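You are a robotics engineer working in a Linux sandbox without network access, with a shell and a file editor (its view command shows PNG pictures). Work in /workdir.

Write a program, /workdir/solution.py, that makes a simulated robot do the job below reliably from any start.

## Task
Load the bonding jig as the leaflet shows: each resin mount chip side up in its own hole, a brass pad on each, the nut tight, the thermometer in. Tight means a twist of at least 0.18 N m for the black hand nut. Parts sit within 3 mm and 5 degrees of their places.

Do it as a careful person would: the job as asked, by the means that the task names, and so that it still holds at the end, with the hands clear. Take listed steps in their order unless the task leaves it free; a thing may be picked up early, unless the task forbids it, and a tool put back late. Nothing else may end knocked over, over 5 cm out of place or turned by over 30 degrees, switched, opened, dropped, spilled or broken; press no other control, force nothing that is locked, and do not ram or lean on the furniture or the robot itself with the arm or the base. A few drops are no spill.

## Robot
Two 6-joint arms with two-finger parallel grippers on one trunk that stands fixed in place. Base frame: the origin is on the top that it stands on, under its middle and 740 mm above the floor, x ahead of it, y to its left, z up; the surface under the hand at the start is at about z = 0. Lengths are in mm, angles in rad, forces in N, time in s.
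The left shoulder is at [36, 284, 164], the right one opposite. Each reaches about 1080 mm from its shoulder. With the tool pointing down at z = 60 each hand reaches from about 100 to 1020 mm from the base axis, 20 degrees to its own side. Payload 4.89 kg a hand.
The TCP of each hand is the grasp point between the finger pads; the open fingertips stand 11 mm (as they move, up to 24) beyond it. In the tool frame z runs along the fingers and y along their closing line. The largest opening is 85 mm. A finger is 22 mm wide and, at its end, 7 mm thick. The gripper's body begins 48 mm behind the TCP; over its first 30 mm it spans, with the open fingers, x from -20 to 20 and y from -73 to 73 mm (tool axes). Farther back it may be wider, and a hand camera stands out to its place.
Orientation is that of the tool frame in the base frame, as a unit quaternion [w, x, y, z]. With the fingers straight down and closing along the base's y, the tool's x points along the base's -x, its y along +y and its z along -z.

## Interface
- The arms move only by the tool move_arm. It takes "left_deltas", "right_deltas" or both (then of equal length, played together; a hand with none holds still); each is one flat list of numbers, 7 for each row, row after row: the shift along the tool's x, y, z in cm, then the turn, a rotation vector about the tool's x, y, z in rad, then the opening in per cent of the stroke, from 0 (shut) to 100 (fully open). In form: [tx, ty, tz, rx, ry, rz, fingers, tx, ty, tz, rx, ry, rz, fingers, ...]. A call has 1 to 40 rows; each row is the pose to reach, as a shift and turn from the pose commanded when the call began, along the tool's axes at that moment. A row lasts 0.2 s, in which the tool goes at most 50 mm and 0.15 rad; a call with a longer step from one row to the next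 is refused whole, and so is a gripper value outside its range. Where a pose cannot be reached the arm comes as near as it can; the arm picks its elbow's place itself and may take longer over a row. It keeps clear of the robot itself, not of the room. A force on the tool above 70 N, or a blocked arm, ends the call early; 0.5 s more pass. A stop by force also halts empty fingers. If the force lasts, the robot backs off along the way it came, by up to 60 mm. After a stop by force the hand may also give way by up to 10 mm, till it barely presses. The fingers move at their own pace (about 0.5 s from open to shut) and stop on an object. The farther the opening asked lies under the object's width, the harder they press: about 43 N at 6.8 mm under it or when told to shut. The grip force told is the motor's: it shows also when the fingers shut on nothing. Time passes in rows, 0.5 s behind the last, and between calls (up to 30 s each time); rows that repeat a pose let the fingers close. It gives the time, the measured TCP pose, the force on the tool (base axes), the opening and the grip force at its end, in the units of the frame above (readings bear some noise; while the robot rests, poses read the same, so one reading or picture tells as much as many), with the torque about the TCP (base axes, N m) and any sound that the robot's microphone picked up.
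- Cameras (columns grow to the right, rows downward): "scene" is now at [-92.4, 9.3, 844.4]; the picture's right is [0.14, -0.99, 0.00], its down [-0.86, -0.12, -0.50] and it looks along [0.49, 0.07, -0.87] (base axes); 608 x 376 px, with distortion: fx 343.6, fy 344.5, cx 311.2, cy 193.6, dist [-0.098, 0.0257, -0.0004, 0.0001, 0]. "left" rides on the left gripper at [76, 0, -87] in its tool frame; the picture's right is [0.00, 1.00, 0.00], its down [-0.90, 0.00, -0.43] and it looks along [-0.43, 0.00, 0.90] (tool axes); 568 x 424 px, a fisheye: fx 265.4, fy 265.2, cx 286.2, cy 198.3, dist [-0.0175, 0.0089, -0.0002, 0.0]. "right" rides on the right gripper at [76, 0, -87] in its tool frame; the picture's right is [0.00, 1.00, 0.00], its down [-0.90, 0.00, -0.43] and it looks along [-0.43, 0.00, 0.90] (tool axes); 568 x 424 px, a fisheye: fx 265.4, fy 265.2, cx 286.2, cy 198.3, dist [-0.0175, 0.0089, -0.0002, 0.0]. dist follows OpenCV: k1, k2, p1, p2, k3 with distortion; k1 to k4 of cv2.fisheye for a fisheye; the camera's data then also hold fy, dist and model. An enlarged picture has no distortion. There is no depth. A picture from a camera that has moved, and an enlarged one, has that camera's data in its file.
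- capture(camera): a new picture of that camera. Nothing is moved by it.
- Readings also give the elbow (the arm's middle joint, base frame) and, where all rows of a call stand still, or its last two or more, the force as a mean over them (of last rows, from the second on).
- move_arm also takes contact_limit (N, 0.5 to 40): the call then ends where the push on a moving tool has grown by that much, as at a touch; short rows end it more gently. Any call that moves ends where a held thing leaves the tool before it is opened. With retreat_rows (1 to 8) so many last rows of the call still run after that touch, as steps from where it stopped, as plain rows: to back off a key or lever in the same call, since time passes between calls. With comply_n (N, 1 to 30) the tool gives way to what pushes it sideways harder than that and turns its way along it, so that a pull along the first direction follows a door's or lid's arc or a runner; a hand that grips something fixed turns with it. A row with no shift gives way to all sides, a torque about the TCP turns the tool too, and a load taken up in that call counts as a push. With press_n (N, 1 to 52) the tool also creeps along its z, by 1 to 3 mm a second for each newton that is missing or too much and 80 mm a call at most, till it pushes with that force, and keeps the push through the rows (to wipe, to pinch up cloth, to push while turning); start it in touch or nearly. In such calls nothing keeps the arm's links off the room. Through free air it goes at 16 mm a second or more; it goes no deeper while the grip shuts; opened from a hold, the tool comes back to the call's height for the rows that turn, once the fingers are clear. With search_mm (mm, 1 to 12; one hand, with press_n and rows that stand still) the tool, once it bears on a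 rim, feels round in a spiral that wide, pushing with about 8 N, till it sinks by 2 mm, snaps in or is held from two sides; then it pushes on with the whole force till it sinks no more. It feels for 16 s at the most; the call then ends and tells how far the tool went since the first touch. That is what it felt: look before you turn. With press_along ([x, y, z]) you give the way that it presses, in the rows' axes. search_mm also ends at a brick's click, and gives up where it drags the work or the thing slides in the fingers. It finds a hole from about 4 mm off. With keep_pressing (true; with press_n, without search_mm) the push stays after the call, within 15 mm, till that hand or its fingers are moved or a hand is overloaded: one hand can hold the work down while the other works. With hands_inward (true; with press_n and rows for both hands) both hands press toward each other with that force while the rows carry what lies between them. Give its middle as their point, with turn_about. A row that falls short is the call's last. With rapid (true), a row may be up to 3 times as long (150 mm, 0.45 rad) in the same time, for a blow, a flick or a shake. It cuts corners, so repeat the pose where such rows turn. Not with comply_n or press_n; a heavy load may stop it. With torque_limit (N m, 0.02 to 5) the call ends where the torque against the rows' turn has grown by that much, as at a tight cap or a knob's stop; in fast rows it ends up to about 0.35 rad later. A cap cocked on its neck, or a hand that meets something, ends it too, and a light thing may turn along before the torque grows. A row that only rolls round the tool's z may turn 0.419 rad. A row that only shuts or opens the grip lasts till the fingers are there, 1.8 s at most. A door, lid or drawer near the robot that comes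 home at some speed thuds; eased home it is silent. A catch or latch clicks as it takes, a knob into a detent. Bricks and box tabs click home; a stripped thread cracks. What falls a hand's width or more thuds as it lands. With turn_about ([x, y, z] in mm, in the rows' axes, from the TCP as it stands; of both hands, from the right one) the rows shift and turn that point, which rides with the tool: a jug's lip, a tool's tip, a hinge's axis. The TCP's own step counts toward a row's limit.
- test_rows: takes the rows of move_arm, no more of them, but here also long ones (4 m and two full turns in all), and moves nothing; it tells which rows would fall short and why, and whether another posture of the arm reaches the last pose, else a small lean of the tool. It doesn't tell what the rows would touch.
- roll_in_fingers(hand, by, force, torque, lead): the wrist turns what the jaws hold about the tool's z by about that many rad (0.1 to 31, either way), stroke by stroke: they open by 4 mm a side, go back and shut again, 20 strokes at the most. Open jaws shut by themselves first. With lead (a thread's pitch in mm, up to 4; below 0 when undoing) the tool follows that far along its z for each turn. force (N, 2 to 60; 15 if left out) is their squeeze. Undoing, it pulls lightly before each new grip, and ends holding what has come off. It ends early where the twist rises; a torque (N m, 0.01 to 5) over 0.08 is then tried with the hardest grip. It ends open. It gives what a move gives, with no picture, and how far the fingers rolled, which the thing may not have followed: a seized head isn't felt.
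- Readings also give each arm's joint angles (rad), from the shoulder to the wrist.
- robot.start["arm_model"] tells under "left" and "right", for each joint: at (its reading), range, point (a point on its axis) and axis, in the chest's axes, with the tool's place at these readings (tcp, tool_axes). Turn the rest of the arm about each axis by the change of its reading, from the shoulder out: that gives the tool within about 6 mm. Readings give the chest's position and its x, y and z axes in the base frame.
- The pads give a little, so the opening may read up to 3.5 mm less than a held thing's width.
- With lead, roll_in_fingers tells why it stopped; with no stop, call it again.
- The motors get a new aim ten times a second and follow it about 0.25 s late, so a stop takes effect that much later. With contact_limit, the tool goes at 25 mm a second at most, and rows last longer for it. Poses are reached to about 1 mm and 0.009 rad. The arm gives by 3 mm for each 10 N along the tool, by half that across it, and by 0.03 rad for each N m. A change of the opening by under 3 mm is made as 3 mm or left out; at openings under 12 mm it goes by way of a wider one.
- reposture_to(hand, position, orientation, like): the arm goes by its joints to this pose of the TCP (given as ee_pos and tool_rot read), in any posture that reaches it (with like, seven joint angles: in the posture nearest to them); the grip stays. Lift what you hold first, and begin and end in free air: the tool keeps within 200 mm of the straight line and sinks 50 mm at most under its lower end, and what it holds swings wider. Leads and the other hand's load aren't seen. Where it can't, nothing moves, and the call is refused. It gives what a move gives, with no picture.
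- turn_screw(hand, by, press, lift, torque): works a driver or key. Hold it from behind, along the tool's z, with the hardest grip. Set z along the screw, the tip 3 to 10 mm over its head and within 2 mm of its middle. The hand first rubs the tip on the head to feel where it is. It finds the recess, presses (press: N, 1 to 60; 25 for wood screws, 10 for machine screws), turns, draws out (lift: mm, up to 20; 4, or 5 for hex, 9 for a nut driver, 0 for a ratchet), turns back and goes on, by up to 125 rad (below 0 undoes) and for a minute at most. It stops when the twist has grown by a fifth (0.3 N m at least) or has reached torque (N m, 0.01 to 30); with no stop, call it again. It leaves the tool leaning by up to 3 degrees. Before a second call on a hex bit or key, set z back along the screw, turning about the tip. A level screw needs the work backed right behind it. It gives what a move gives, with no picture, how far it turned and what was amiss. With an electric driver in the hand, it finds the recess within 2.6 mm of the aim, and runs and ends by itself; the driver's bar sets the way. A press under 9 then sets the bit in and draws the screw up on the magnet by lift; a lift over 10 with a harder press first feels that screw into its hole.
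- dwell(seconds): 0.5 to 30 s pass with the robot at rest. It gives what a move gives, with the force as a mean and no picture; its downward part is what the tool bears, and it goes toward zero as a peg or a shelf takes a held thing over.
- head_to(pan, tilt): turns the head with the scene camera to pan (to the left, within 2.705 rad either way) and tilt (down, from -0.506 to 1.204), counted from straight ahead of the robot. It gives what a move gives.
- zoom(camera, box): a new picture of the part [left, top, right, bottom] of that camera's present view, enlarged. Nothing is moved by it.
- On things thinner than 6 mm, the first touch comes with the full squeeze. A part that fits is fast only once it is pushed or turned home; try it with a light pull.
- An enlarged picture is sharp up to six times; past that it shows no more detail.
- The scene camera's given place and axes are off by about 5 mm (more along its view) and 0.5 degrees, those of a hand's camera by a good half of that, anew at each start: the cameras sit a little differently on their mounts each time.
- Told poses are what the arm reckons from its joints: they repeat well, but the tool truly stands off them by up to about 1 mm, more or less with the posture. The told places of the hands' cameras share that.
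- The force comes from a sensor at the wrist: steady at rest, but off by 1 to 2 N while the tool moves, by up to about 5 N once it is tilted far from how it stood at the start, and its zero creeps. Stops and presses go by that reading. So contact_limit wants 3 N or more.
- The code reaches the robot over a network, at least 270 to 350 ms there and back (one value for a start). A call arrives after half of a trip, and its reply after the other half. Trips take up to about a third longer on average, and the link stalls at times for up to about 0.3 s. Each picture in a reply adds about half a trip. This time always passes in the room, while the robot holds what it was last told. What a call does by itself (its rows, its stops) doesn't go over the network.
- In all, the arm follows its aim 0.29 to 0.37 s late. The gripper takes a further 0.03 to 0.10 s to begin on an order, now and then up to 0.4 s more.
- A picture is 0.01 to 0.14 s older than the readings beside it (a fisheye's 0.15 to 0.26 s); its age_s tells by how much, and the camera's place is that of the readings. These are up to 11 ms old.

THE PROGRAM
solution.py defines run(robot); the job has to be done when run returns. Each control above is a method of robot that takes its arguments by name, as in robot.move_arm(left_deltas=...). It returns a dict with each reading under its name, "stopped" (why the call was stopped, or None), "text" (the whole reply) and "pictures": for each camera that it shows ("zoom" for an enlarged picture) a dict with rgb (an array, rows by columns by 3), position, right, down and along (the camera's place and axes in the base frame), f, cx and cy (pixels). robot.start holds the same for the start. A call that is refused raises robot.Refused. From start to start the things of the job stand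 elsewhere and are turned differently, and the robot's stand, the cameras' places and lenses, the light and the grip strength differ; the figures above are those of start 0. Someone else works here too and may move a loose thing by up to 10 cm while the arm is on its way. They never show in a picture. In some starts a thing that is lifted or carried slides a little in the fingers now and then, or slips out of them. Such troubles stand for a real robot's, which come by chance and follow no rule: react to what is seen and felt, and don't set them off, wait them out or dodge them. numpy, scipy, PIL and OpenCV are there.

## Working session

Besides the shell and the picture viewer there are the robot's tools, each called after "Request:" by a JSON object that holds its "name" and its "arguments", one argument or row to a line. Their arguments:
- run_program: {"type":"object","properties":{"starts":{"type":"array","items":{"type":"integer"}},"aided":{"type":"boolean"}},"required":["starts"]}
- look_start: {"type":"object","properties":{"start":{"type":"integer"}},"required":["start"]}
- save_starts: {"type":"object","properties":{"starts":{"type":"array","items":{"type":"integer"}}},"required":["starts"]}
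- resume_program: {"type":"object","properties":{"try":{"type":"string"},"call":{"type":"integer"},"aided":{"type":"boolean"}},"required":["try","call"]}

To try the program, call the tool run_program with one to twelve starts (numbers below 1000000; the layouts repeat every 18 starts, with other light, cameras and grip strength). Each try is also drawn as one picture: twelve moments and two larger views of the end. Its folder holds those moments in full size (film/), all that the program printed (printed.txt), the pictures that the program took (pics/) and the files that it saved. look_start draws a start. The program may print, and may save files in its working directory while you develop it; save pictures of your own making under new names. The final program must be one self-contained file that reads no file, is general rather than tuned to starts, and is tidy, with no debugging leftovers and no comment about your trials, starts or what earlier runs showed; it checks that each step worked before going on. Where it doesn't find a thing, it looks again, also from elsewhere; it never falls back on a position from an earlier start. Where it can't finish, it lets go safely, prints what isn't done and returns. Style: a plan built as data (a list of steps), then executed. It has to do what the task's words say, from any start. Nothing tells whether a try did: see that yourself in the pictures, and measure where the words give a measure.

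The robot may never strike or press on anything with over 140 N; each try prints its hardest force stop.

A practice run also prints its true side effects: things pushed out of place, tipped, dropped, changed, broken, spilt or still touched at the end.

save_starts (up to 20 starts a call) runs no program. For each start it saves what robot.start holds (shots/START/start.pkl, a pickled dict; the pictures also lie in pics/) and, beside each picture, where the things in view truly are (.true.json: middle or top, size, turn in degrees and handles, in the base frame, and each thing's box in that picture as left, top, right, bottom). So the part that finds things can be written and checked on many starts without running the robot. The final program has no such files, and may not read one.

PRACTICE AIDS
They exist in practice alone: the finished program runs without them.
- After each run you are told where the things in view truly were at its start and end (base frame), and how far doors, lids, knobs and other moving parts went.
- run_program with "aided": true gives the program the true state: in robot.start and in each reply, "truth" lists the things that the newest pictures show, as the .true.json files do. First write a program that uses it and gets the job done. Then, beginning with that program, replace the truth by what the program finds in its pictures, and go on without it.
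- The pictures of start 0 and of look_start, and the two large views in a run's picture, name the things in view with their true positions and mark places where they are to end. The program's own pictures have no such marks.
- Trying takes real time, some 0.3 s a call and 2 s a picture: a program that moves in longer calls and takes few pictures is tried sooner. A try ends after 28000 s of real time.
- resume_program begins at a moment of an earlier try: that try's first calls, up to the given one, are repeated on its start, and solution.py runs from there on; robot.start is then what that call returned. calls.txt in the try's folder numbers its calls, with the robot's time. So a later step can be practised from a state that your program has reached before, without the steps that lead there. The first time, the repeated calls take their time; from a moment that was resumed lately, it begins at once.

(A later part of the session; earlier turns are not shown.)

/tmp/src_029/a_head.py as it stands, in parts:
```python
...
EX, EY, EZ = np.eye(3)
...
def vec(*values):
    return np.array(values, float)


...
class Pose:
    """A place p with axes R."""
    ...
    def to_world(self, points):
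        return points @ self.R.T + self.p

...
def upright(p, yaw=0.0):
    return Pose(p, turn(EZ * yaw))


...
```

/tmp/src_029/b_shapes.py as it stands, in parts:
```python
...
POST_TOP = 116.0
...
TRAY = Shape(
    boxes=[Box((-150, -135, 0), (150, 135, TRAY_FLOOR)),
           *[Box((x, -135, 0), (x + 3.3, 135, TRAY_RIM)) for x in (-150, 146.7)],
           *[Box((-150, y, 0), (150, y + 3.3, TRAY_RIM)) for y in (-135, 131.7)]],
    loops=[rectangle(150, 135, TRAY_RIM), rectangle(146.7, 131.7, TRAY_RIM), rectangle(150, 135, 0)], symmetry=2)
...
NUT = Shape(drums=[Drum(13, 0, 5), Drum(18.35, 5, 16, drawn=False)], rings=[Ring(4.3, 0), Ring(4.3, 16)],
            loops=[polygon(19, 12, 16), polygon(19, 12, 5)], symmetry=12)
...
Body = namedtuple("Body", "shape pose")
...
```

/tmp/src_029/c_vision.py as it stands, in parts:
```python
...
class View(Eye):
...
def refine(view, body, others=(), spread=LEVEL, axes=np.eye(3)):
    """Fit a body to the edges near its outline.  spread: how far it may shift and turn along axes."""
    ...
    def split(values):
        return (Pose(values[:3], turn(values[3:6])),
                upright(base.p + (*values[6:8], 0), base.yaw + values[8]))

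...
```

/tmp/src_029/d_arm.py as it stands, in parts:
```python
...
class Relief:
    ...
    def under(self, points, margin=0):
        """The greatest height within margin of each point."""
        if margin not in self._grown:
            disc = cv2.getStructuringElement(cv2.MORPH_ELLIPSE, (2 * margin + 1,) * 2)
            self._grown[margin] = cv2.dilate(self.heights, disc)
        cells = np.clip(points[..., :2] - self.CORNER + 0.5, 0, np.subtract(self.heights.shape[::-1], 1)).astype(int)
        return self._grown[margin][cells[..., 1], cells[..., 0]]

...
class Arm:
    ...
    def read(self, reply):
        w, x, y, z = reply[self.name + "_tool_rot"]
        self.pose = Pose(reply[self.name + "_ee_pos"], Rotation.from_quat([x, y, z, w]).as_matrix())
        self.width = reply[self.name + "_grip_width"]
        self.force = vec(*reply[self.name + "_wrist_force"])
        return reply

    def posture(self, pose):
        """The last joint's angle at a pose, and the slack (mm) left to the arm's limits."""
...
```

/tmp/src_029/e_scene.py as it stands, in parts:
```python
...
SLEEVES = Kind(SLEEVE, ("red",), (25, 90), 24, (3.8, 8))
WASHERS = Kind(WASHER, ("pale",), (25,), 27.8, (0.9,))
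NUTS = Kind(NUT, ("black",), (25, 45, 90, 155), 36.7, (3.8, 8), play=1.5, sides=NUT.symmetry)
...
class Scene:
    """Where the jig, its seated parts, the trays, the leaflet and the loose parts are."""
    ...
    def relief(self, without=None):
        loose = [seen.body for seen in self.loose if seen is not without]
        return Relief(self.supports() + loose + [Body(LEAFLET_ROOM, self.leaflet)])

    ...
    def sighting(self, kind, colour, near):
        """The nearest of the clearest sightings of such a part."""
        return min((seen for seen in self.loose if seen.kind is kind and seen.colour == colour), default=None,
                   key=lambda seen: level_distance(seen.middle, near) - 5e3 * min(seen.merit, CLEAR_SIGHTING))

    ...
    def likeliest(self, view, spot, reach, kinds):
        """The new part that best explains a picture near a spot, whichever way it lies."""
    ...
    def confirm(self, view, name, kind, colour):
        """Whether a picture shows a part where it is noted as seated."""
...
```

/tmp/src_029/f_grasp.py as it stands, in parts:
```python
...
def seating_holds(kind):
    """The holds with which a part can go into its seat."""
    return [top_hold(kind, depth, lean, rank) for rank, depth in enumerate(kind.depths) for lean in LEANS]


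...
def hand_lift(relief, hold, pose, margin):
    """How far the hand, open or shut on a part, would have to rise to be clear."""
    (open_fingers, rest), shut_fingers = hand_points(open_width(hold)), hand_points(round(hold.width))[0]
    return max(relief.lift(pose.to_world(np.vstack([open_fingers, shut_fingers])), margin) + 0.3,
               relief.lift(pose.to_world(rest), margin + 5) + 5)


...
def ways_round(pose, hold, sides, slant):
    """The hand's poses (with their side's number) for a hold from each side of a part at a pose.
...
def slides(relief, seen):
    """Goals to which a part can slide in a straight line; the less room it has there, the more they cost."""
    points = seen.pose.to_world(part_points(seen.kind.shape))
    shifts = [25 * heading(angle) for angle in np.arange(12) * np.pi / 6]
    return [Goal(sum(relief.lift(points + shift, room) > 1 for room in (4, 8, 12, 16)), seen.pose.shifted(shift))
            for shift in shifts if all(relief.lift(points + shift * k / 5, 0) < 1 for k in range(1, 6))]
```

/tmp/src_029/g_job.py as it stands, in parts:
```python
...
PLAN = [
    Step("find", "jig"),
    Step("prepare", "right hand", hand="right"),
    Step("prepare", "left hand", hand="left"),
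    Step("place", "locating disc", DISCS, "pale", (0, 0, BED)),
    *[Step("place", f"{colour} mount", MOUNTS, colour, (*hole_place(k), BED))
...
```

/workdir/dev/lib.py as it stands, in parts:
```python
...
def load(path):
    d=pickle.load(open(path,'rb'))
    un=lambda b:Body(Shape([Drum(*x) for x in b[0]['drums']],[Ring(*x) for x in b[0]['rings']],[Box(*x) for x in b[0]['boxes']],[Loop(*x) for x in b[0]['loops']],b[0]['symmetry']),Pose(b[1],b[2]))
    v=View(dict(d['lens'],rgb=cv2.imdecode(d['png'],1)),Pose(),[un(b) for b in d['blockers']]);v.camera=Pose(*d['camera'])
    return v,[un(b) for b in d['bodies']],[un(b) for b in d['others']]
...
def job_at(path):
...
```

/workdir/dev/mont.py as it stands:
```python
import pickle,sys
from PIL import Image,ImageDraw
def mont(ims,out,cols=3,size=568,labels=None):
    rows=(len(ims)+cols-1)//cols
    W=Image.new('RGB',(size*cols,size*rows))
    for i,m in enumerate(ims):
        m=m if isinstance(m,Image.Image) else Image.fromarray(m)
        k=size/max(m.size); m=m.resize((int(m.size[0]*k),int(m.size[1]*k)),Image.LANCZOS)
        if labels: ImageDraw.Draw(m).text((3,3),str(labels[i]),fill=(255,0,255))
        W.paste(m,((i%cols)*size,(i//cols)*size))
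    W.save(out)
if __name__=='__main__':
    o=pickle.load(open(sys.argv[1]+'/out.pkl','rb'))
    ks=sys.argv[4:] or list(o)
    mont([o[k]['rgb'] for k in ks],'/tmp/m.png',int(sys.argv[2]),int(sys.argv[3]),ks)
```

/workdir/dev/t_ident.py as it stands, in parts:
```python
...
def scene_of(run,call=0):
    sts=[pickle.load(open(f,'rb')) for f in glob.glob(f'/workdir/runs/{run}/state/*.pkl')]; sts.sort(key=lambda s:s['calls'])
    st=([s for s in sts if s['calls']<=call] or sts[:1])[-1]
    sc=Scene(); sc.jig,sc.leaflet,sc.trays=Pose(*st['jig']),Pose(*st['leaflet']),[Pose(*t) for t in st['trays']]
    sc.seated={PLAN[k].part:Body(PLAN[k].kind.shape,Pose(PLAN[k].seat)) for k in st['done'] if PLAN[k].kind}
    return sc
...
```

Request:
{"name": "run_program", "arguments": {
  "starts": [23,32,8,9]
}}

```text
start 23: the program ran to its end; ended at 1642 s after 720 calls; force stops 0; side effects: none; picture: runs/029_start23/film.png
truly, at the start (base frame, mm): bonding jig base middle [290.0, 20.0, 58.0], turned -90.0 degrees; white locating disc middle [355.0, 305.0, 21.0], turned -90.0 degrees; red resin mount middle [187.0, 270.0, 18.0], turned -90.0 degrees; black resin mount middle [233.0, 355.0, 18.0], turned 20.0 degrees; yellow resin mount middle [187.0, 195.0, 18.0], turned -90.0 degrees; green resin mount middle [250.0, 195.0, 18.0], turned -90.0 degrees; orange resin mount middle [233.0, 275.0, 18.0], turned -99.0 degrees; blue resin mount middle [184.0, 329.0, 18.0], turned -178.0 degrees; brass pressure pad middle [254.0, -155.0, 23.0], turned -90.0 degrees; brass pressure pad middle [254.0, -230.0, 23.0], turned -90.0 degrees; brass pressure pad middle [254.0, -305.0, 23.0], turned -90.0 degrees; brass pressure pad middle [186.0, -155.0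, 23.0], turned -90.0 degrees; brass pressure pad middle [189.0, -213.0, 23.0], turned 22.0 degrees; brass pressure pad middle [186.0, -305.0, 23.0], turned -90.0 degrees; pressure plate middle [365.0, -168.0, 19.0], turned -90.0 degrees; red buffer sleeve middle [405.0, -275.0, 16.0], turned -90.0 degrees
truly, at the end (base frame, mm): bonding jig base middle [289.0, 20.0, 58.0], turned -90.0 degrees; white locating disc middle [290.0, 20.0, 34.0], turned -89.0 degrees; red resin mount middle [290.0, -28.0, 31.0], turned -162.0 degrees; black resin mount middle [331.0, -3.0, 31.0], turned 17.0 degrees; yellow resin mount middle [331.0, 44.0, 31.0], turned -88.0 degrees; green resin mount middle [289.0, 68.0, 31.0], turned -90.0 degrees; orange resin mount middle [248.0, 44.0, 31.0], turned 144.0 degrees; blue resin mount middle [249.0, -4.0, 31.0], turned 34.0 degrees; brass pressure pad middle [248.0, -4.0, 52.0], turned -89.0 degrees; brass pressure pad middle [331.0, 44.0, 52.0], turned -88.0 degrees; brass pressure pad middle [331.0, -3.0, 52.0], turned -118.0 degrees; brass pressure pad middle [248.0, 44.0, 52.0], turned -90.0 degrees; brass pressure pad middle [290.0, 68.0, 52.0], turned 23.0 degrees; brass pressure pad middle [290.0, -27.0, 52.0], turned -179.0 degrees; pressure plate middle [290.0, 19.0, 61.0], turned -30.0 degrees; red buffer sleeve middle [289.0, 19.0, 80.0], turned -91.0 degrees
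While trying to place the locating disc: let go on purpose
While trying to place the yellow mount: let go on purpose
While trying to place the pad on the black mount: let go on purpose
While trying to place the pressure plate: let go on purpose
While trying to place the buffer sleeve: let go on purpose
While trying to place the washer: let go on purpose
While trying to place the hand nut: let go on purpose
While trying to place the thermometer: let go on purpose
left: []

start 32: the program ran to its end; ended at 1897 s after 884 calls; force stops 0; side effects: none; picture: runs/029_start32/film.png
truly, at the start (base frame, mm): bonding jig base middle [340.0, 120.0, 58.0], turned -90.0 degrees; white locating disc middle [405.0, 405.0, 21.0], turned -90.0 degrees; red resin mount middle [212.0, 374.0, 18.0], turned 82.0 degrees; black resin mount middle [283.0, 517.0, 16.0], turned -94.0 degrees; yellow resin mount middle [237.0, 295.0, 18.0], turned -90.0 degrees; green resin mount middle [300.0, 295.0, 18.0], turned -90.0 degrees; orange resin mount middle [300.0, 370.0, 18.0], turned -90.0 degrees; blue resin mount middle [214.0, 470.0, 18.0], turned -57.0 degrees; brass pressure pad middle [304.0, -55.0, 23.0], turned -90.0 degrees; brass pressure pad middle [304.0, -130.0, 23.0], turned -90.0 degrees; brass pressure pad middle [304.0, -205.0, 23.0], turned -90.0 degrees; brass pressure pad middle [236.0, -55.0, 23.0], turned -90.0 degrees; brass pressure pad middle [221.0, -135.0, 23.0], turned 129.0 degrees; brass pressure pad middle [232.0, -235.0, 23.0], turned -144.0 degrees; pressure plate middle [415.0, -68.0, 19.0], turned -90.0 degrees; red buffer sleeve middle [386.0, -163.0, 16.0], turned -99.0 degrees
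truly, at the end (base frame, mm): bonding jig base middle [340.0, 120.0, 58.0], turned -90.0 degrees; white locating disc middle [340.0, 120.0, 34.0], turned -90.0 degrees; red resin mount middle [340.0, 71.0, 31.0], turned 96.0 degrees; black resin mount middle [382.0, 96.0, 31.0], turned -80.0 degrees; yellow resin mount middle [381.0, 144.0, 31.0], turned 13.0 degrees; green resin mount middle [340.0, 168.0, 31.0], turned -51.0 degrees; orange resin mount middle [298.0, 144.0, 31.0], turned -153.0 degrees; blue resin mount middle [298.0, 95.0, 31.0], turned -168.0 degrees; brass pressure pad middle [299.0, 96.0, 52.0], turned -89.0 degrees; brass pressure pad middle [340.0, 168.0, 52.0], turned -90.0 degrees; brass pressure pad middle [340.0, 72.0, 52.0], turned 75.0 degrees; brass pressure pad middle [298.0, 144.0, 52.0], turned -93.0 degrees; brass pressure pad middle [381.0, 144.0, 52.0], turned 128.0 degrees; brass pressure pad middle [382.0, 96.0, 52.0], turned -159.0 degrees; pressure plate middle [339.0, 120.0, 61.0], turned -150.0 degrees; red buffer sleeve middle [339.0, 120.0, 80.0], turned -72.0 degrees
While trying to place the locating disc: let go on purpose
While trying to place the blue mount: the fingers did not get hold of it
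While trying to place the yellow mount: let go on purpose
While trying to place the pad on the yellow mount: it slipped out of the fingers
While trying to place the pad on the black mount: let go on purpose
While trying to place the pad on the red mount: it slipped out of the fingers
While trying to place the pressure plate: let go on purpose
While trying to place the buffer sleeve: let go on purpose
While trying to place the washer: let go on purpose
While trying to place the washer: there is no way to take hold of it
While trying to place the washer: there is no way to take hold of it
While trying to place the washer: there is no way to take hold of it
While trying to place the washer: there is no way to take hold of it
While trying to place the washer: there is no way to take hold of it
While trying to place the washer: there is no way to take hold of it
While trying to place the washer: there is no way to take hold of it
While trying to place the washer: there is no way to take hold of it
left: ['place the washer', 'place the hand nut', 'tighten the hand nut', 'place the thermometer']

start 8: the program ran to its end; ended at 5841 s after 2414 calls; force stops 0; side effects: none; picture: runs/029_start8/film.png
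truly, at the start (base frame, mm): bonding jig base middle [340.0, 120.0, 58.0], turned -90.0 degrees; white locating disc middle [405.0, 405.0, 21.0], turned -90.0 degrees; red resin mount middle [237.0, 370.0, 18.0], turned -90.0 degrees; black resin mount middle [299.0, 462.0, 18.0], turned 127.0 degrees; yellow resin mount middle [237.0, 295.0, 18.0], turned -90.0 degrees; green resin mount middle [300.0, 295.0, 18.0], turned -90.0 degrees; orange resin mount middle [300.0, 370.0, 18.0], turned -90.0 degrees; blue resin mount middle [248.0, 459.0, 18.0], turned 87.0 degrees; brass pressure pad middle [304.0, -55.0, 23.0], turned -90.0 degrees; brass pressure pad middle [304.0, -130.0, 23.0], turned -90.0 degrees; brass pressure pad middle [304.0, -205.0, 23.0], turned -90.0 degrees; brass pressure pad middle [236.0, -55.0, 23.0], turned -90.0 degrees; brass pressure pad middle [236.0, -130.0, 23.0], turned -90.0 degrees; brass pressure pad middle [221.0, -238.0, 23.0], turned 96.0 degrees; pressure plate middle [415.0, -68.0, 19.0], turned -90.0 degrees; red buffer sleeve middle [464.0, -185.0, 16.0], turned 38.0 degrees
truly, at the end (base frame, mm): bonding jig base middle [340.0, 120.0, 58.0], turned -90.0 degrees; white locating disc middle [340.0, 120.0, 34.0], turned -89.0 degrees; red resin mount middle [341.0, 72.0, 31.0], turned -89.0 degrees; black resin mount middle [382.0, 97.0, 31.0], turned 68.0 degrees; yellow resin mount middle [380.0, 145.0, 31.0], turned -143.0 degrees; green resin mount middle [340.0, 168.0, 31.0], turned -119.0 degrees; orange resin mount middle [299.0, 144.0, 31.0], turned -89.0 degrees; blue resin mount middle [299.0, 96.0, 31.0], turned 12.0 degrees; brass pressure pad middle [299.0, 96.0, 53.0], turned -89.0 degrees; brass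 pressure pad middle [340.0, 168.0, 53.0], turned -89.0 degrees; brass pressure pad middle [341.0, 72.0, 53.0], turned -103.0 degrees; brass pressure pad middle [299.0, 144.0, 53.0], turned -90.0 degrees; brass pressure pad middle [380.0, 145.0, 52.0], turned -62.0 degrees; brass pressure pad middle [382.0, 97.0, 52.0], turned 67.0 degrees; pressure plate middle [424.0, 127.0, 46.0], turned -83.0 degrees; red buffer sleeve middle [464.0, -185.0, 16.0], turned 38.0 degrees
While trying to place the locating disc: let go on purpose
While trying to place the yellow mount: let go on purpose
While trying to place the red mount: the fingers met something
While trying to place the red mount: the fingers met something
While trying to place the pad on the black mount: let go on purpose
While trying to place the pad on the black mount: the right arm did not arrive (None)
While trying to place the pressure plate: let go on purpose
While trying to place the pressure plate: it was not found
While trying to place the pressure plate: it was not found
While trying to place the pressure plate: it was not found
While trying to place the pressure plate: it was not found
While trying to place the pressure plate: it was not found
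While trying to place the pressure plate: it was not found
While trying to place the pressure plate: it was not found
While trying to place the pressure plate: it was not found
While trying to place the pressure plate: it was not found
left: ['place the pressure plate', 'place the buffer sleeve', 'place the washer', 'place the hand nut', 'tighten the hand nut', 'place the thermometer']

start 9: the program ran to its end; ended at 4838 s after 1969 calls; force stops 0; side effects: none; picture: runs/029_start9/film.png
truly, at the start (base frame, mm): bonding jig base middle [390.0, 120.0, 58.0], turned -90.0 degrees; white locating disc middle [455.0, 405.0, 21.0], turned -90.0 degrees; red resin mount middle [273.0, 351.0, 18.0], turned -97.0 degrees; black resin mount middle [350.0, 445.0, 18.0], turned -90.0 degrees; yellow resin mount middle [287.0, 295.0, 18.0], turned -90.0 degrees; green resin mount middle [350.0, 295.0, 18.0], turned -90.0 degrees; orange resin mount middle [350.0, 370.0, 18.0], turned -90.0 degrees; blue resin mount middle [277.0, 482.0, 18.0], turned 28.0 degrees; brass pressure pad middle [359.0, -59.0, 23.0], turned -91.0 degrees; brass pressure pad middle [359.0, -134.0, 23.0], turned -91.0 degrees; brass pressure pad middle [375.0, -246.0, 23.0], turned -53.0 degrees; brass pressure pad middle [291.0, -58.0, 23.0], turned -91.0 degrees; brass pressure pad middle [291.0, -133.0, 23.0], turned -91.0 degrees; brass pressure pad middle [290.0, -208.0, 23.0], turned -91.0 degrees; pressure plate middle [470.0, -73.0, 19.0], turned -91.0 degrees; red buffer sleeve middle [509.0, -180.0, 16.0], turned -91.0 degrees
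truly, at the end (base frame, mm): bonding jig base middle [390.0, 120.0, 58.0], turned -90.0 degrees; white locating disc middle [391.0, 120.0, 34.0], turned -90.0 degrees; red resin mount middle [391.0, 72.0, 31.0], turned 21.0 degrees; black resin mount middle [432.0, 96.0, 31.0], turned -150.0 degrees; yellow resin mount middle [432.0, 145.0, 31.0], turned -77.0 degrees; green resin mount middle [391.0, 168.0, 31.0], turned -122.0 degrees; orange resin mount middle [349.0, 144.0, 31.0], turned -131.0 degrees; blue resin mount middle [349.0, 96.0, 31.0], turned 102.0 degrees; brass pressure pad middle [350.0, 95.0, 52.0], turned -92.0 degrees; brass pressure pad middle [391.0, 168.0, 52.0], turned -90.0 degrees; brass pressure pad middle [391.0, 72.0, 52.0], turned -23.0 degrees; brass pressure pad middle [348.0, 144.0, 52.0], turned -93.0 degrees; brass pressure pad middle [432.0, 145.0, 52.0], turned -62.0 degrees; brass pressure pad middle [432.0, 96.0, 52.0], turned -104.0 degrees; pressure plate middle [390.0, 119.0, 61.0], turned -90.0 degrees; red buffer sleeve middle [389.0, 120.0, 80.0], turned -93.0 degrees
While trying to place the locating disc: let go on purpose
While trying to place the yellow mount: let go on purpose
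While trying to place the pad on the black mount: let go on purpose
While trying to place the pressure plate: let go on purpose
While trying to place the buffer sleeve: let go on purpose
While trying to place the washer: let go on purpose
While trying to place the hand nut: let go on purpose
While trying to place the hand nut: it was not found
While trying to place the hand nut: it was not found
While trying to place the hand nut: it was not found
While trying to place the hand nut: it was not found
While trying to place the hand nut: it was not found
While trying to place the hand nut: it was not found
While trying to place the hand nut: it was not found
While trying to place the hand nut: it was not found
While trying to place the hand nut: it was not found
left: ['place the hand nut', 'tighten the hand nut', 'place the thermometer']
```

```bash
cd /workdir; for s in 32 8 9; do echo "## $s"; grep -nE "TROUBLE|survey \[" runs/029_start$s/log.txt | awk '/on purpose/{n=NR} {a[NR]=$0} END{for(i=n;i<=n+3;i++) print a[i]}' | cut -c1-330; done
```

```text
## 32
1594: 730 1470.2 2181 TROUBLE let go on purpose [367.80,83.30,155.30]
1672: 752 1487.8 2292 survey [367.80,83.30,0] ((5 pale [401,20,0] 0 0.900) (6 black [364,-232,8] 0 0.860) (7 pale [406,281,8] 0 0.590) (8 black [407,280,8] 0 0.650))
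1673: 752 1487.8 2293 TROUBLE there is no way to take hold of it [387.70,83.10,290.60]
1747: 772 1547.9 2370 survey [387.70,83.10,0] ((5 pale [401,20,0] 0 0.900) (6 black [364,-232,8] 0 0.860) (7 pale [406,281,8] 0 0.530) (8 black [407,281,8] 0 0.650))
## 8
1125: 553 1091.1 1553 TROUBLE let go on purpose [369.50,179.10,163.10]
1259: 588 1112.6 1704 survey [369.50,179.10,0] ((4 red [465,-186,8] 0 0.920) (5 pale [446,-234,8] 0 0.730) (6 black [391,-241,8] 0 0.870) (7 pale [184,327,0] 0 0.720) (8 black [406,280,8] 0 0.820))
1344: 610 1195.3 1796 survey [340.75,-135.77,0] ((4 red [465,-186,8] 0 0.930) (5 pale [446,-234,8] 0 0.740) (6 black [391,-241,8] 0 0.870) (7 pale [184,327,0] 0 0.720) (8 black [406,280,8] 0 0.820))
1416: 627 1247.5 1876 survey [470.75,-60.77,0] ((4 red [465,-186,8] 0 0.950) (5 pale [446,-234,8] 0 0.870) (6 black [391,-241,8] 0 0.750) (7 pale [184,327,0] 0 0.720) (8 black [406,280,8] 0 0.820))
## 9
1174: 598 1231.4 1742 TROUBLE let go on purpose [389.40,120.10,216.70]
1229: 616 1249.0 1810 survey [389.40,120.10,0] ((7 pale [512,550,13] 89 0.560) (8 black [456,279,8] 0 0.800))
1281: 630 1290.6 1885 survey [390.52,-135.28,0] ((7 pale [512,550,13] 89 0.560) (8 black [456,279,8] 0 0.800))
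1309: 637 1327.4 1917 survey [520.52,-60.28,0] ((7 pale [512,550,13] 89 0.560) (8 black [456,279,8] 0 0.800))
```

```bash
cd /workdir; python - <<'E'
import sys,cv2,glob,re
sys.path.insert(0,'dev')
from mont import mont
fs=[]
for s,line in ((32,1672),(8,1259),(9,1229)):
    L=open(f'runs/029_start{s}/log.txt').read().splitlines()
    fs.append(f'runs/029_start{s}/'+L[line-2].split()[-1]+'.jpg')
fs.append('runs/029_start9/film/'+sorted(__import__('os').listdir('runs/029_start9/film'))[-1])
print(fs)
mont([cv2.imread(f)[...,::-1].copy() for f in fs],'/tmp/m.png',2,640,[f[5:] for f in fs])
E
```

```text
['runs/029_start32/dbg/349_survey.jpg', 'runs/029_start8/dbg/278_survey.jpg', 'runs/029_start9/dbg/282_survey.jpg', 'runs/029_start9/film/11_4838s.png']
```

View /tmp/m.png

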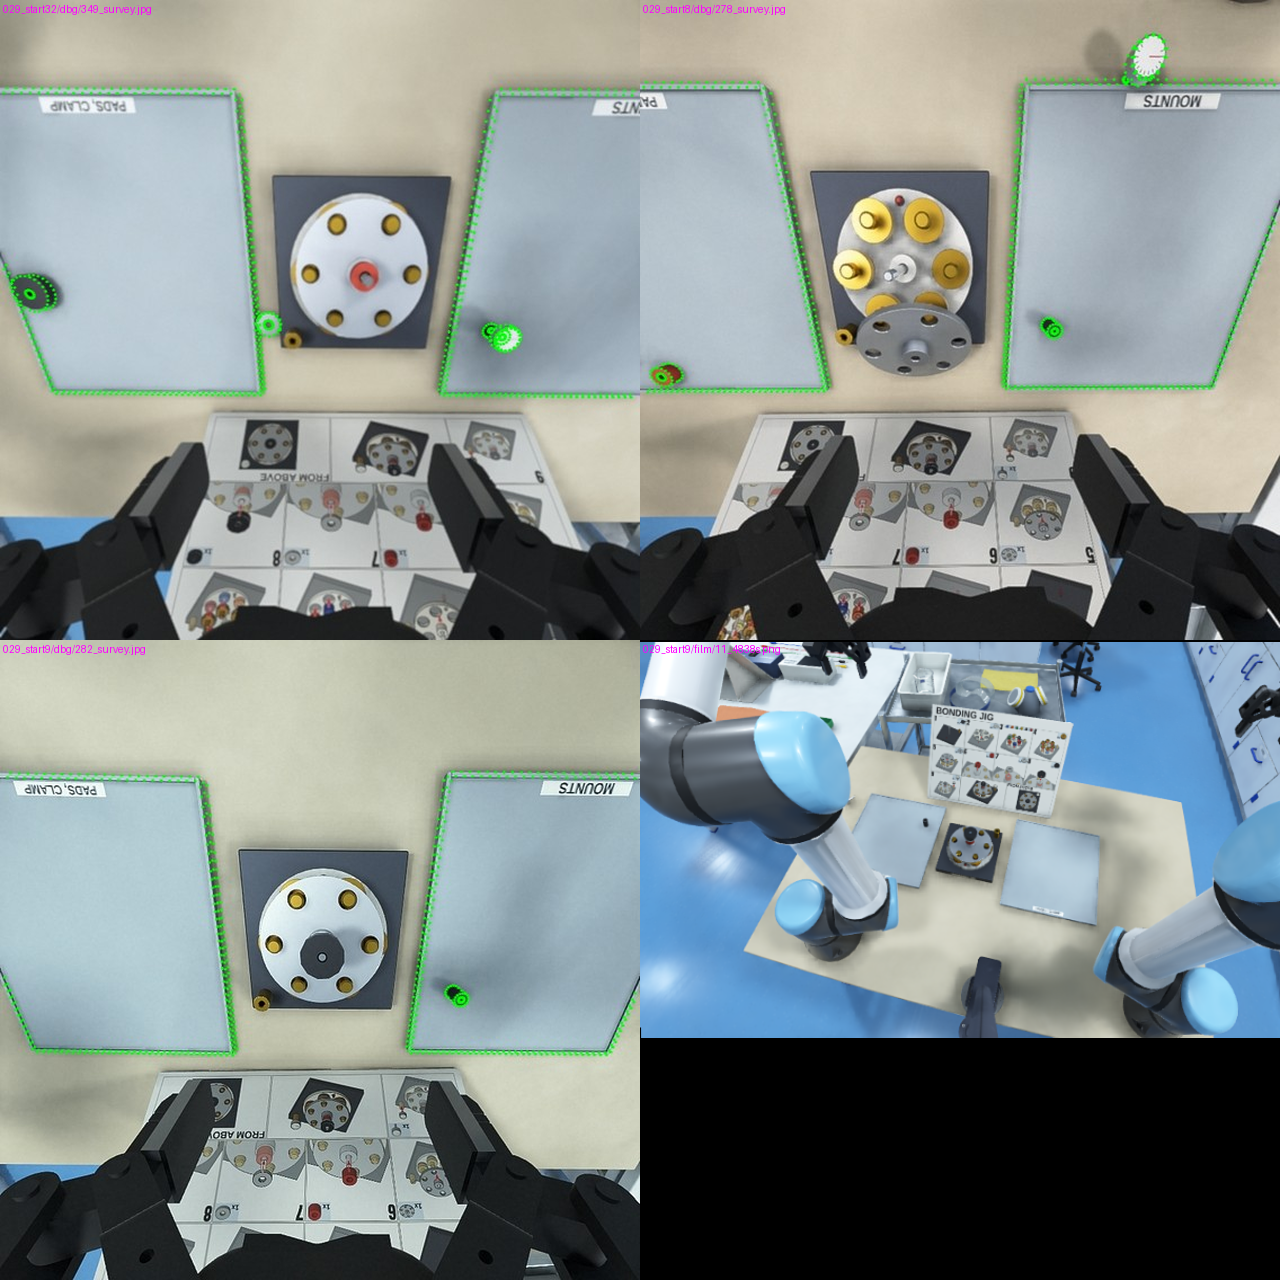

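```bash
cd /workdir; grep -nE "TROUBLE|transfer|examine \[|survey \[|STOPPED|SOUND|confirm \[" runs/029_start8/log.txt | awk '$2>=205 && $2<=490' | grep -E -B3 "met something|did not arrive" | cut -c1-200 | head -30; cat dev/t_regrasp.py | head -40; ls runs/029_start32/state | tail -2
```

```text
663: 294  593.4  871 transfer left cost 1.209 hold 0 30 lean 0.200 0.200 tilt 0.000 0.000 [340,72,21]
665: 296  599.0  876 examine [237.27,370.16,8.00] [-0.34,1.09,-0.00] 0.000 0.786 red
667: 297  599.0  877 transfer left cost 1.204 hold 0 30 lean 0.200 0.200 tilt 0.000 0.000 [340,72,21]
668: 300  605.5  882 TROUBLE the fingers met something [238.60,368.50,42.80]
--
756: 324  616.4  951 transfer left cost 1.370 hold 0 30 lean 0.400 0.400 tilt 0.000 0.000 [340,72,21]
758: 326  657.5  957 examine [236.94,370.32,8.00] [-0.54,-0.21,-0.00] 0.000 0.761 red
760: 327  657.5  958 transfer left cost 1.227 hold 0 30 lean 0.200 0.200 tilt 0.000 0.000 [340,72,21]
761: 330  664.6  963 TROUBLE the fingers met something [238.10,369.60,43.30]
--
937: 457  898.3 1274 confirm [0.13,-0.29,1.10] 0.283 0.847 238
939: 458  898.3 1275 confirm [0.71,-0.34,-0.15] 0.624 0.861 304
941: 459  898.3 1276 confirm [0.85,0.19,-0.48] 0.419 0.864 319
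943: 460  907.9 1282 TROUBLE the right arm did not arrive (None) [563.80,-467.30,443]
"""Offline: drop each kind at random places/attitudes and play the plan's transfers with ideal outcomes."""
import sys,time,random; sys.path.insert(0,'/workdir/dev')
import lib
from lib import *
rnd=random.Random(int(sys.argv[1])); N=int(sys.argv[2])
runs=[r for r in glob.glob('/workdir/runs/01[56]_*')]
for trial in range(N):
    run=rnd.choice(runs); sts=sorted(glob.glob(run+'/state/*')); 
    job=job_at(rnd.choice(sts[2:-2]+sts[-7:-2])); sc=job.scene
    step=next(s for s in PLAN if s not in job.done)
    if step.action!='place' or step.kind in LARGE_KINDS: continue
    seen=sc.sighting(step.kind,step.colour,sc.jig.p)
    if not seen: continue
    rel=sc.relief(seen); sh=seen.kind.shape
    tilt={MOUNTS:[90,90,180],PADS:[90,128,128,180],SLEEVES:[90],WASHERS:[0],NUTS:[90,180],THERMOMETERS:[68,90,180]}[seen.kind]; tilt=rnd.choice(tilt)
    for _ in range(200):
        p=seen.middle+(rnd.random()*(sc.jig.p-seen.middle))+vec(rnd.gauss(0,50),rnd.gauss(0,50),0); p[2]=rel.under(p)
        pose=resting(sh,tipped(rnd.random()*6.28,np.radians(tilt)),p); pts=pose.to_world(part_points(sh))
        if rel.lift(pts,0)<0.5 and p[2]<75 and np.mean(rel.under(pts)==p[2])>.5: break
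    seen.pose=pose; out=[]; t=time.time()
    for k in range(5):
        try: tr,seating=job.next_transfer(step,seen)
        except Trouble as e: out.append('FAIL'); break
        out.append('%s%s(%.0f c%.1f w%d l%.1f/%.1f)'%('' if tr.seen is seen else 'other:','SEAT' if seating else 'tray',np.degrees(tr.goal.pose.tilt),tr.cost,tr.hold.width,np.pi-tr.pick.tilt,np.pi-tr.place.tilt))
        if seating: break
        tr.seen.pose=settled(Body(tr.seen.kind.shape,tr.goal.pose),8,tr.seen.kind.lying)
    print(run[-7:],step.part[:12],tilt,(p-sc.jig.p).round(),'%.0fs'%(time.time()-t),*out,flush=True)
18_709.pkl
18_719.pkl
```

```bash
cd /workdir; sed -n '925,943p' runs/029_start8/log.txt | cut -c1-170; grep -E "survey \[" runs/029_start8/log.txt | awk '$1>300 && $1<360' | cut -c1-420; python - <<'E'
import sys,cv2,glob,re
sys.path.insert(0,'dev')
from mont import mont
L=open(f'runs/029_start8/log.txt').read().splitlines()
fs=['runs/029_start8/'+L[k].split()[-1]+'.jpg' for k in (665,758)]
i=next(k for k in range(668,760) if 'survey [' in L[k]); fs.append('runs/029_start8/'+L[i-1].split()[-1]+'.jpg')
mont([cv2.imread(f)[...,::-1].copy() for f in fs],'/tmp/m.png',3,450,[f[5:] for f in fs])
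E
```

```text
 440  867.0 1241 == place the pad on the black mount
 442  872.7 1246 transfer right cost 0.886 hold 0 14 lean 0.000 0.000 tilt 0.000 0.000 [382,95,38]
 444  878.3 1250 examine [304.71,-205.84,8.00] [-0.32,0.29,0.00] 0.000 0.872 brass
 444  878.3 1250       pic dbg/200_examine
 445  878.3 1251 transfer right cost 0.586 hold 0 14 lean 0.000 0.000 tilt 0.000 0.000 [382,95,38]
 449  886.6 1258 grip 14.100 [-0.51,0.74,-0.28] [0.40,0.50,-0.20]
 451  893.0 1266 TROUBLE let go on purpose [383.10,94.50,169.80]
 451  893.0 1266 == place the pad on the black mount
 455  898.3 1272 jig [340.62,118.92,-0.01] 0.002 [-0.39,-0.28,0] 0.851 303
 455  898.3 1272       pic dbg/201_jig
 456  898.3 1273 confirm [0.21,0.28,1.29] 0.265 0.889 238
 456  898.3 1273       pic dbg/202_confirm
 457  898.3 1274 confirm [0.13,-0.29,1.10] 0.283 0.847 238
 457  898.3 1274       pic dbg/203_confirm
 458  898.3 1275 confirm [0.71,-0.34,-0.15] 0.624 0.861 304
 458  898.3 1275       pic dbg/204_confirm
 459  898.3 1276 confirm [0.85,0.19,-0.48] 0.419 0.864 319
 459  898.3 1276       pic dbg/205_confirm
 460  907.9 1282 TROUBLE the right arm did not arrive (None) [563.80,-467.30,443]
 319  616.4  946 survey [238.60,368.50,0] ((2 red [237,371,8] 0 0.720) (3 brass [305,-56,8] 0 0.840) (3 brass [305,-131,8] 0 0.820) (3 brass [305,-206,8] 0 0.810) (3 brass [237,-131,8] 0 0.790) (3 brass [237,-56,8] 0 0.770) (3 brass [222,-239,8] 0 0.740) (1 pale [416,-69,8] 0 0.710) (4 red [465,-186,8] 0 0.920) (5 pale [446,-234,8] 0 0.770) (6 black [391,-241,8] 0 0.870) (7 pale [184,328,0] 0 0.580) (8 black [406,280
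 349  675.5 1034 survey [238.10,369.60,0] ((2 red [237,371,8] 0 0.730) (3 brass [305,-56,8] 0 0.840) (3 brass [305,-131,8] 0 0.820) (3 brass [305,-206,8] 0 0.810) (3 brass [237,-131,8] 0 0.790) (3 brass [237,-56,8] 0 0.770) (3 brass [222,-239,8] 0 0.740) (1 pale [416,-69,8] 0 0.710) (4 red [465,-186,8] 0 0.920) (5 pale [446,-234,8] 0 0.770) (6 black [391,-241,8] 0 0.870) (7 pale [183,328,0] 0 0.570) (8 black [406,280
```

View /tmp/m.png

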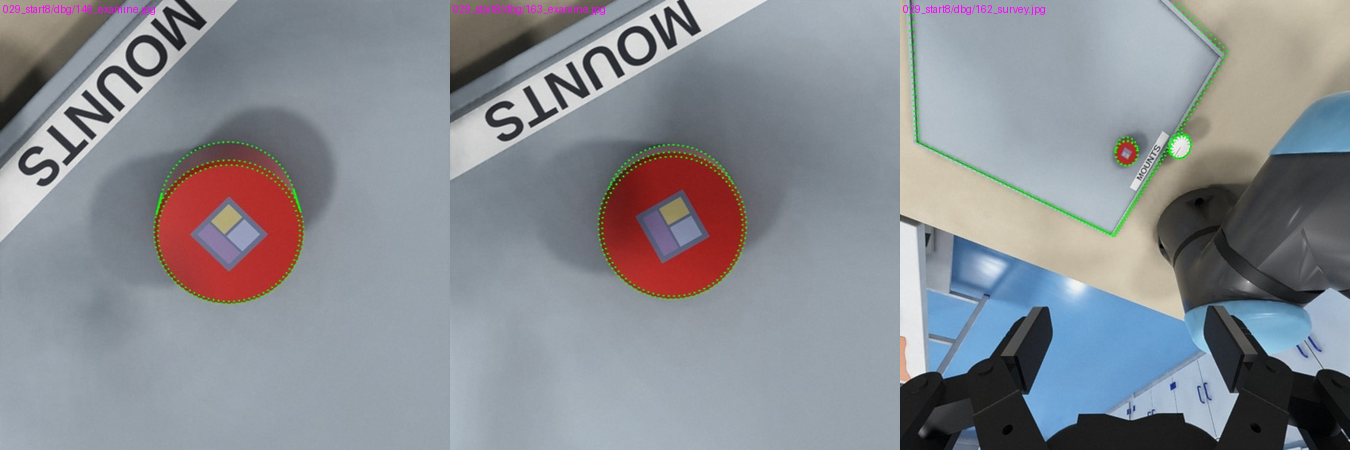

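```bash
cd /workdir; cat > /tmp/c.py <<'E'
import sys; sys.path.insert(0,'/workdir/dev')
from lib import *
job=job_at('/workdir/runs/029_start32/state/18_719.pkl'); sc=job.scene
for l in open('/workdir/runs/029_start32/log.txt').read().splitlines()[1594:1673]:
    if 'identify (' in l and '(5 ' in l[:50]: print(l[:120])
v,b,o=load('/workdir/runs/029_start32/dbg/349_survey.pkl')
seen=sc.sighting(WASHERS,'pale',sc.jig.p); seen.pose=b[[x.shape.height for x in b].index(5)].pose
sc.trays=[x.pose for x in b if x.shape.height==11]
print(seen.pose.p,seen.pose.yaw,sc.jig.p,sc.jig.yaw,[(t.p,t.yaw) for t in sc.trays])
rel=sc.relief(seen)
ys=np.arange(0,42); print([(y,int(rel.under(vec(401,y,0)))) for y in ys if rel.under(vec(401,y,0))!=rel.under(vec(401,y-1,0))])
for hold in seating_holds(WASHERS)[:3]:
    for k,pose in ways_round(seen.pose,hold,24,0.6):
        if k in (5,6,7,17,18,19): print(k,hold.margin,[round(hand_lift(rel,hold,pose,m),1) for m in (0,1)],[round(a.posture(pose)[1]) for a in job.arms])
print([(g.cost,(g.pose.p-seen.pose.p).round()) for g in slides(rel,seen)])
E
python /tmp/c.py
```

```text
 741 1487.8 2222    identify ((5 0 0.900) (4 17 0.480) (7 0 0.470) (7 180 0.440))
[401.25  19.82   0.  ] -0.003209182018287076 [340.23 120.09  -0.  ] -0.003863562985713376 [(array([341.34, 370.96,   0.  ]), -0.0036428630736131304), (array([ 339.97, -126.41,   -0.  ]), -0.004203915455283188)]
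[(np.int64(5), 11), (np.int64(9), 0), (np.int64(35), 20)]
5 1 [19.4, 19.4] [255, 213]
6 1 [-0.6, 10.4] [265, 161]
7 1 [19.4, 19.4] [274, 109]
17 1 [19.4, 19.4] [95, 261]
18 1 [-0.6, 10.4] [148, 261]
19 1 [19.4, 19.4] [200, 261]
5 5 [15.4, 18.8] [247, 232]
6 5 [6.0, 6.0] [254, 177]
7 5 [15.5, 18.8] [251, 121]
17 5 [15.7, 15.7] [105, 278]
18 5 [-0.6, 15.0] [161, 284]
19 5 [15.7, 15.7] [217, 279]
5 5 [15.7, 15.7] [244, 194]
6 5 [-0.6, 15.0] [250, 144]
7 5 [15.7, 15.7] [258, 95]
17 5 [15.4, 18.8] [83, 245]
18 5 [6.0, 6.0] [132, 236]
19 5 [15.5, 18.8] [182, 229]
[]
```

```bash
cd /workdir; cat > /tmp/c2.py <<'E'
import sys; sys.path.insert(0,'/workdir/dev')
from lib import *
job=job_at('/workdir/runs/029_start32/state/18_719.pkl'); sc=job.scene
print([t.p for t in sc.trays])
for f in sorted(glob.glob('/workdir/runs/029_start32/dbg/*_survey.pkl')):
    v,b,o=load(f); print(f[-14:-11],v.camera.p.round(),[x.pose.p[:2].round(1) for x in b if x.shape.height==11])
v,b,o=load('/workdir/runs/029_start32/dbg/349_survey.pkl')
for p in ((340,-130,0),(340,-126.4,0),(340,370,0)):
    f=refine(v,Body(TRAY,upright(p,0))); print(f.pose.p,f.pose.yaw,f.quality,f.count,f.weakest)
E
python /tmp/c2.py
```

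```text
[array([341.34, 370.96,   0.  ]), array([ 339.99, -126.32,   -0.  ])]
022 [ 287. -138.  375.] [array([ 341.1, -130.5])]
044 [283. 375. 378.] [array([ 341.1, -130.5]), array([340.4, 369.9])]
062 [374. 209. 378.] [array([ 341.1, -130.5]), array([341.5, 370.7])]
093 [287. 508. 352.] [array([ 341.1, -130.5]), array([339.9, 368.7])]
122 [284. 376. 379.] [array([ 341.1, -130.5]), array([340.8, 370.3])]
147 [369. 188. 377.] [array([ 341.1, -130.5]), array([341.3, 371. ])]
195 [ 176. -131.  374.] [array([341.3, 371. ]), array([ 341.2, -131.2])]
228 [325.  87. 379.] [array([341.3, 371. ]), array([ 340.1, -130.3])]
252 [209. -57. 375.] [array([341.3, 371. ]), array([ 340.5, -131. ])]
273 [ 286. -138.  376.] [array([341.3, 371. ]), array([ 340.9, -130.6])]
307 [346.  85. 378.] [array([341.3, 371. ]), array([ 340.3, -129.9])]
326 [288. 113. 378.] [array([341.3, 371. ]), array([ 340. , -126.3])]
349 [311.  85. 379.] [array([341.3, 371. ]), array([ 340. , -126.4])]
365 [331.  84. 378.] [array([341.3, 371. ]), array([ 340.3, -126.4])]
380 [350.  84. 378.] [array([341.3, 371. ]), array([ 340.4, -126.3])]
396 [370.  84. 378.] [array([341.3, 371. ]), array([ 340. , -126.1])]
408 [390.  84. 378.] [array([341.3, 371. ]), array([ 340. , -126.1])]
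421 [408.  84. 378.] [array([341.3, 371. ]), array([ 339.6, -126.1])]
435 [428.  84. 378.] [array([341.3, 371. ]), array([ 339.4, -126.1])]
450 [448.  84. 378.] [array([341.3, 371. ]), array([ 339.6, -126.1])]
[ 339.94 -130.43   -0.  ] -0.004770804229293628 0.7015133312108582 274 0.5795450383407083
[ 339.97 -126.41   -0.  ] -0.004184020764009594 0.7391108133212869 279 0.6822142252065111
[341.89 369.66   0.  ] -0.003684000907622654 0.6823500429171762 215 0.6469392291821994
```

```bash
cd /workdir; cat > dev/t_absent.py <<'E'
"""confirm() on pictures in which the part is not there yet."""
import sys; sys.path.insert(0,'/workdir/dev')
import lib
from lib import *
res={}
for run in sorted(glob.glob('/workdir/runs/02[78]_*')):
    L=open(run+'/log.txt').read().splitlines(); pics={}; step=None
    for l in L:
        if ' == ' in l: step=l.split('== ')[1]
        if '_confirm' in l: pics.setdefault(step,l.split()[-1])
    steps={str(s):s for s in PLAN}
    for before,after in [('locating disc','blue mount'),('red mount','pad on the red mount'),('pressure plate','buffer sleeve'),('buffer sleeve','washer'),('washer','hand nut')]:
        v,b,o=load(f"{run}/{pics['place the '+before]}.pkl"); a=steps['place the '+after]
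        sc=Scene(); sc.jig=o[0].pose
        sc.seated={s.part:Body(s.kind.shape,Pose(s.seat)) for s in PLAN[3:PLAN.index(steps['place the '+before])+1]}
        sc.seated[a.part]=Body(a.kind.shape,Pose(a.seat))
        msg=[]; lib.note=lambda *x: msg.append(x)
        ok=sc.confirm(v,a.part,a.kind,a.colour)
        res.setdefault(after,[]).append('%s%.2f'%('!' if ok else '',msg[0][3]))
for k,v in res.items(): print(k,*v)
E
python dev/t_absent.py
```

```text
blue mount 0.74 0.76 0.69 0.76 0.73 0.74 0.73 0.76 0.75 !0.75
pad on the red mount 0.26 0.24 0.32 0.33 0.26 0.25 0.32 0.31 0.21 0.28
buffer sleeve 0.26 0.25 0.22 0.13 0.22 0.17 0.18 0.19 0.37 0.28
washer 0.27 0.19 0.31 0.25 0.17 0.26 0.26 0.26 0.26 0.22
hand nut 0.24 0.24 0.24 0.26 0.30 0.25 0.21 0.26 0.26 0.22
```

```bash
cd /workdir; sed -n '1174,1229p' runs/029_start9/log.txt | grep -v "chip" | cut -c18-150 | head -24; cat > /tmp/c3.py <<'E'
import sys; sys.path.insert(0,'/workdir/dev')
import lib
from lib import *
job=job_at(sorted(glob.glob('/workdir/runs/029_start9/state/19*'))[-1]); sc=job.scene
L=open('/workdir/runs/029_start9/log.txt').read().splitlines()[1174:1229]
f=[l.split()[-1] for l in L if '_jig' in l][0]
v,b,o=load(f'/workdir/runs/029_start9/{f}.pkl'); lib.note=print
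a=next(s for s in PLAN if s.part=='hand nut'); sc.seated[a.part]=Body(NUT,Pose(a.seat)); print(sc.confirm(v,a.part,a.kind,a.colour))
E
python /tmp/c3.py
```

```text
TROUBLE let go on purpose [389.40,120.10,216.70]
== place the hand nut
jig [390.52,119.72,0.15] 0.002 [-0.37,-0.16,0] 0.865 244
      pic dbg/270_jig
spot [529.40,-3.90,18] 0.479
   identify ((4 88 0.200) (7 71 0.170) (3 126 0.130) (7 57 0.120))
      pic dbg/271_identify
spot [533.40,232.10,10] 0.478
   identify ((4 88 0.190) (4 89 0.190) (7 60 0.110) (7 63 0.090))
      pic dbg/272_identify
spot [253.40,352.10,18] 0.448
   identify ((7 70 0.260) (7 70 0.240) (5 0 0.230) (4 8 0.210))
      pic dbg/273_identify
spot [441.40,256.10,18] 0.429
   identify ((8 0 0.790) (8 0 0.160))
      pic dbg/274_identify
   identify ((8 0 0.800) (4 0 0.150))
      pic dbg/275_identify
spot [253.40,0.10,18] 0.410
   identify ((4 79 0.160) (2 118 0.130) (4 80 0.120) (2 82 0.120))
      pic dbg/276_identify
spot [249.40,240.10,21] 0.394
   identify ((7 69 0.220) (2 81 0.160) (4 78 0.150) (4 78 0.120))
      pic dbg/277_identify
confirm [ 0.59  0.02 -0.46] 0.9023897025068915 0.8618341724112814 68
True
```

```bash
cd /workdir; cat > /tmp/c4.py <<'E'
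import sys,time; sys.path.insert(0,'/workdir/dev')
import lib
from lib import *
from t_ident import scene_of
for run in ('029_start9','029_start23','029_start32','029_start8'):
    L=open(f'/workdir/runs/{run}/log.txt').read().splitlines()
    for i,l in enumerate(L):
        if 'on purpose' in l:
            js=[m for m in L[i:i+6] if '_jig' in m]
            if not js: continue
            sc=scene_of(run,int(l.split()[0])); v,b,o=load(f'/workdir/runs/{run}/{js[0].split()[-1]}.pkl'); sc.jig=b[0].pose
            msg=[]; lib.note=lambda *a: msg.append(a) if 'identify' in a[0] else None
            s=sc.likeliest(v,sc.jig.to_world(EZ*POST_TOP),8,(NUTS,WASHERS,SLEEVES))
            print(run[4:],L[i+1][28:50],msg[-1][1][:2],s and (s.pose.p-sc.jig.p).round(1))
E
python /tmp/c4.py 2>&1 | sed 's/np.float64//g'
```

```text
start9 e locating disc [(6, 90, (-0.03)), (4, 90, (-0.71))] [-15.2   3.6 139.8]
start9 e yellow mount [(4, 9, (0.2)), (6, 90, (-0.03))] [  2.9   6.6 116.2]
start9 e pad on the black mou [(4, 89, (0.24)), (6, 11, (0.21))] [ -4.4  12.7 132. ]
start9 e pressure plate [(4, 88, (0.19)), (4, 88, (0.18))] [  0.6  -3.1 121.7]
start9 e buffer sleeve [(4, 90, (0.06)), (4, 90, (0.06))] [ -6.7  -3.4 118. ]
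start9 e washer [(6, 43, (0.15)), (5, 29, (0.09))] [ -4.4   4.6 119.5]
start9 e hand nut [(6, 17, (0.37)), (6, 169, (0.27))] [  2.1   0.2 102. ]
start23 e yellow mount [(6, 33, (0.02)), (6, 38, (0.02))] [ -5.   -0.6 126. ]
start23 e pressure plate [(4, 89, (0.2)), (4, 89, (0.19))] [ -2.9   3.1 126.5]
start23 e buffer sleeve [(4, 87, (0.11)), (4, 88, (-0.23))] [-13.4  12.9 128.8]
start23 e washer [(5, 14, (0.25)), (5, 31, (0.13))] [ -8.1   1.7 114.6]
start23 e hand nut [(5, 38, (0.31)), (5, 16, (0.22))] [ -8.7  -3.7 114.9]
start23 e thermometer [(4, 27, (0.17)), (4, 27, (0.17))] [ -2.7  -5.4 116.2]
start32 e locating disc [(6, 46, (0.07)), (4, 90, (-0.67))] [ -8.1   8.9 133.3]
start32 e yellow mount [(6, 5, (0.19)), (4, 90, (-0.46))] [ -8.1  -0.2 111.8]
start32 e pad on the black mou [(6, 47, (0.21)), (4, 5, (0.15))] [ -6.1  -0.6 127.3]
start32 e pressure plate [(5, 5, (0.16)), (5, 25, (0.12))] [  2.3  11.  116.6]
start32 e buffer sleeve [(6, 50, (0.14)), (6, 49, (0.13))] [ -2.7 -11.4 120.4]
start32 e washer [(6, 56, (0.18)), (5, 27, (0.11))] [ -3.5  13.2 120.3]
start8 e locating disc [(6, 90, (-0.01)), (4, 89, (-0.75))] [-13.4  -3.5 133.8]
start8 e yellow mount [(4, 4, (0.16)), (4, 90, (0.03))] [ -5.7   7.8 115.2]
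start8 e pad on the black mou [(6, 28, (0.14)), (6, 90, (-0.3))] [  7.2  10.3 116.2]
start8 e pressure plate [(5, 2, (0.17)), (4, 8, (0.17))] [ -3.2  -9.9 116.1]
```

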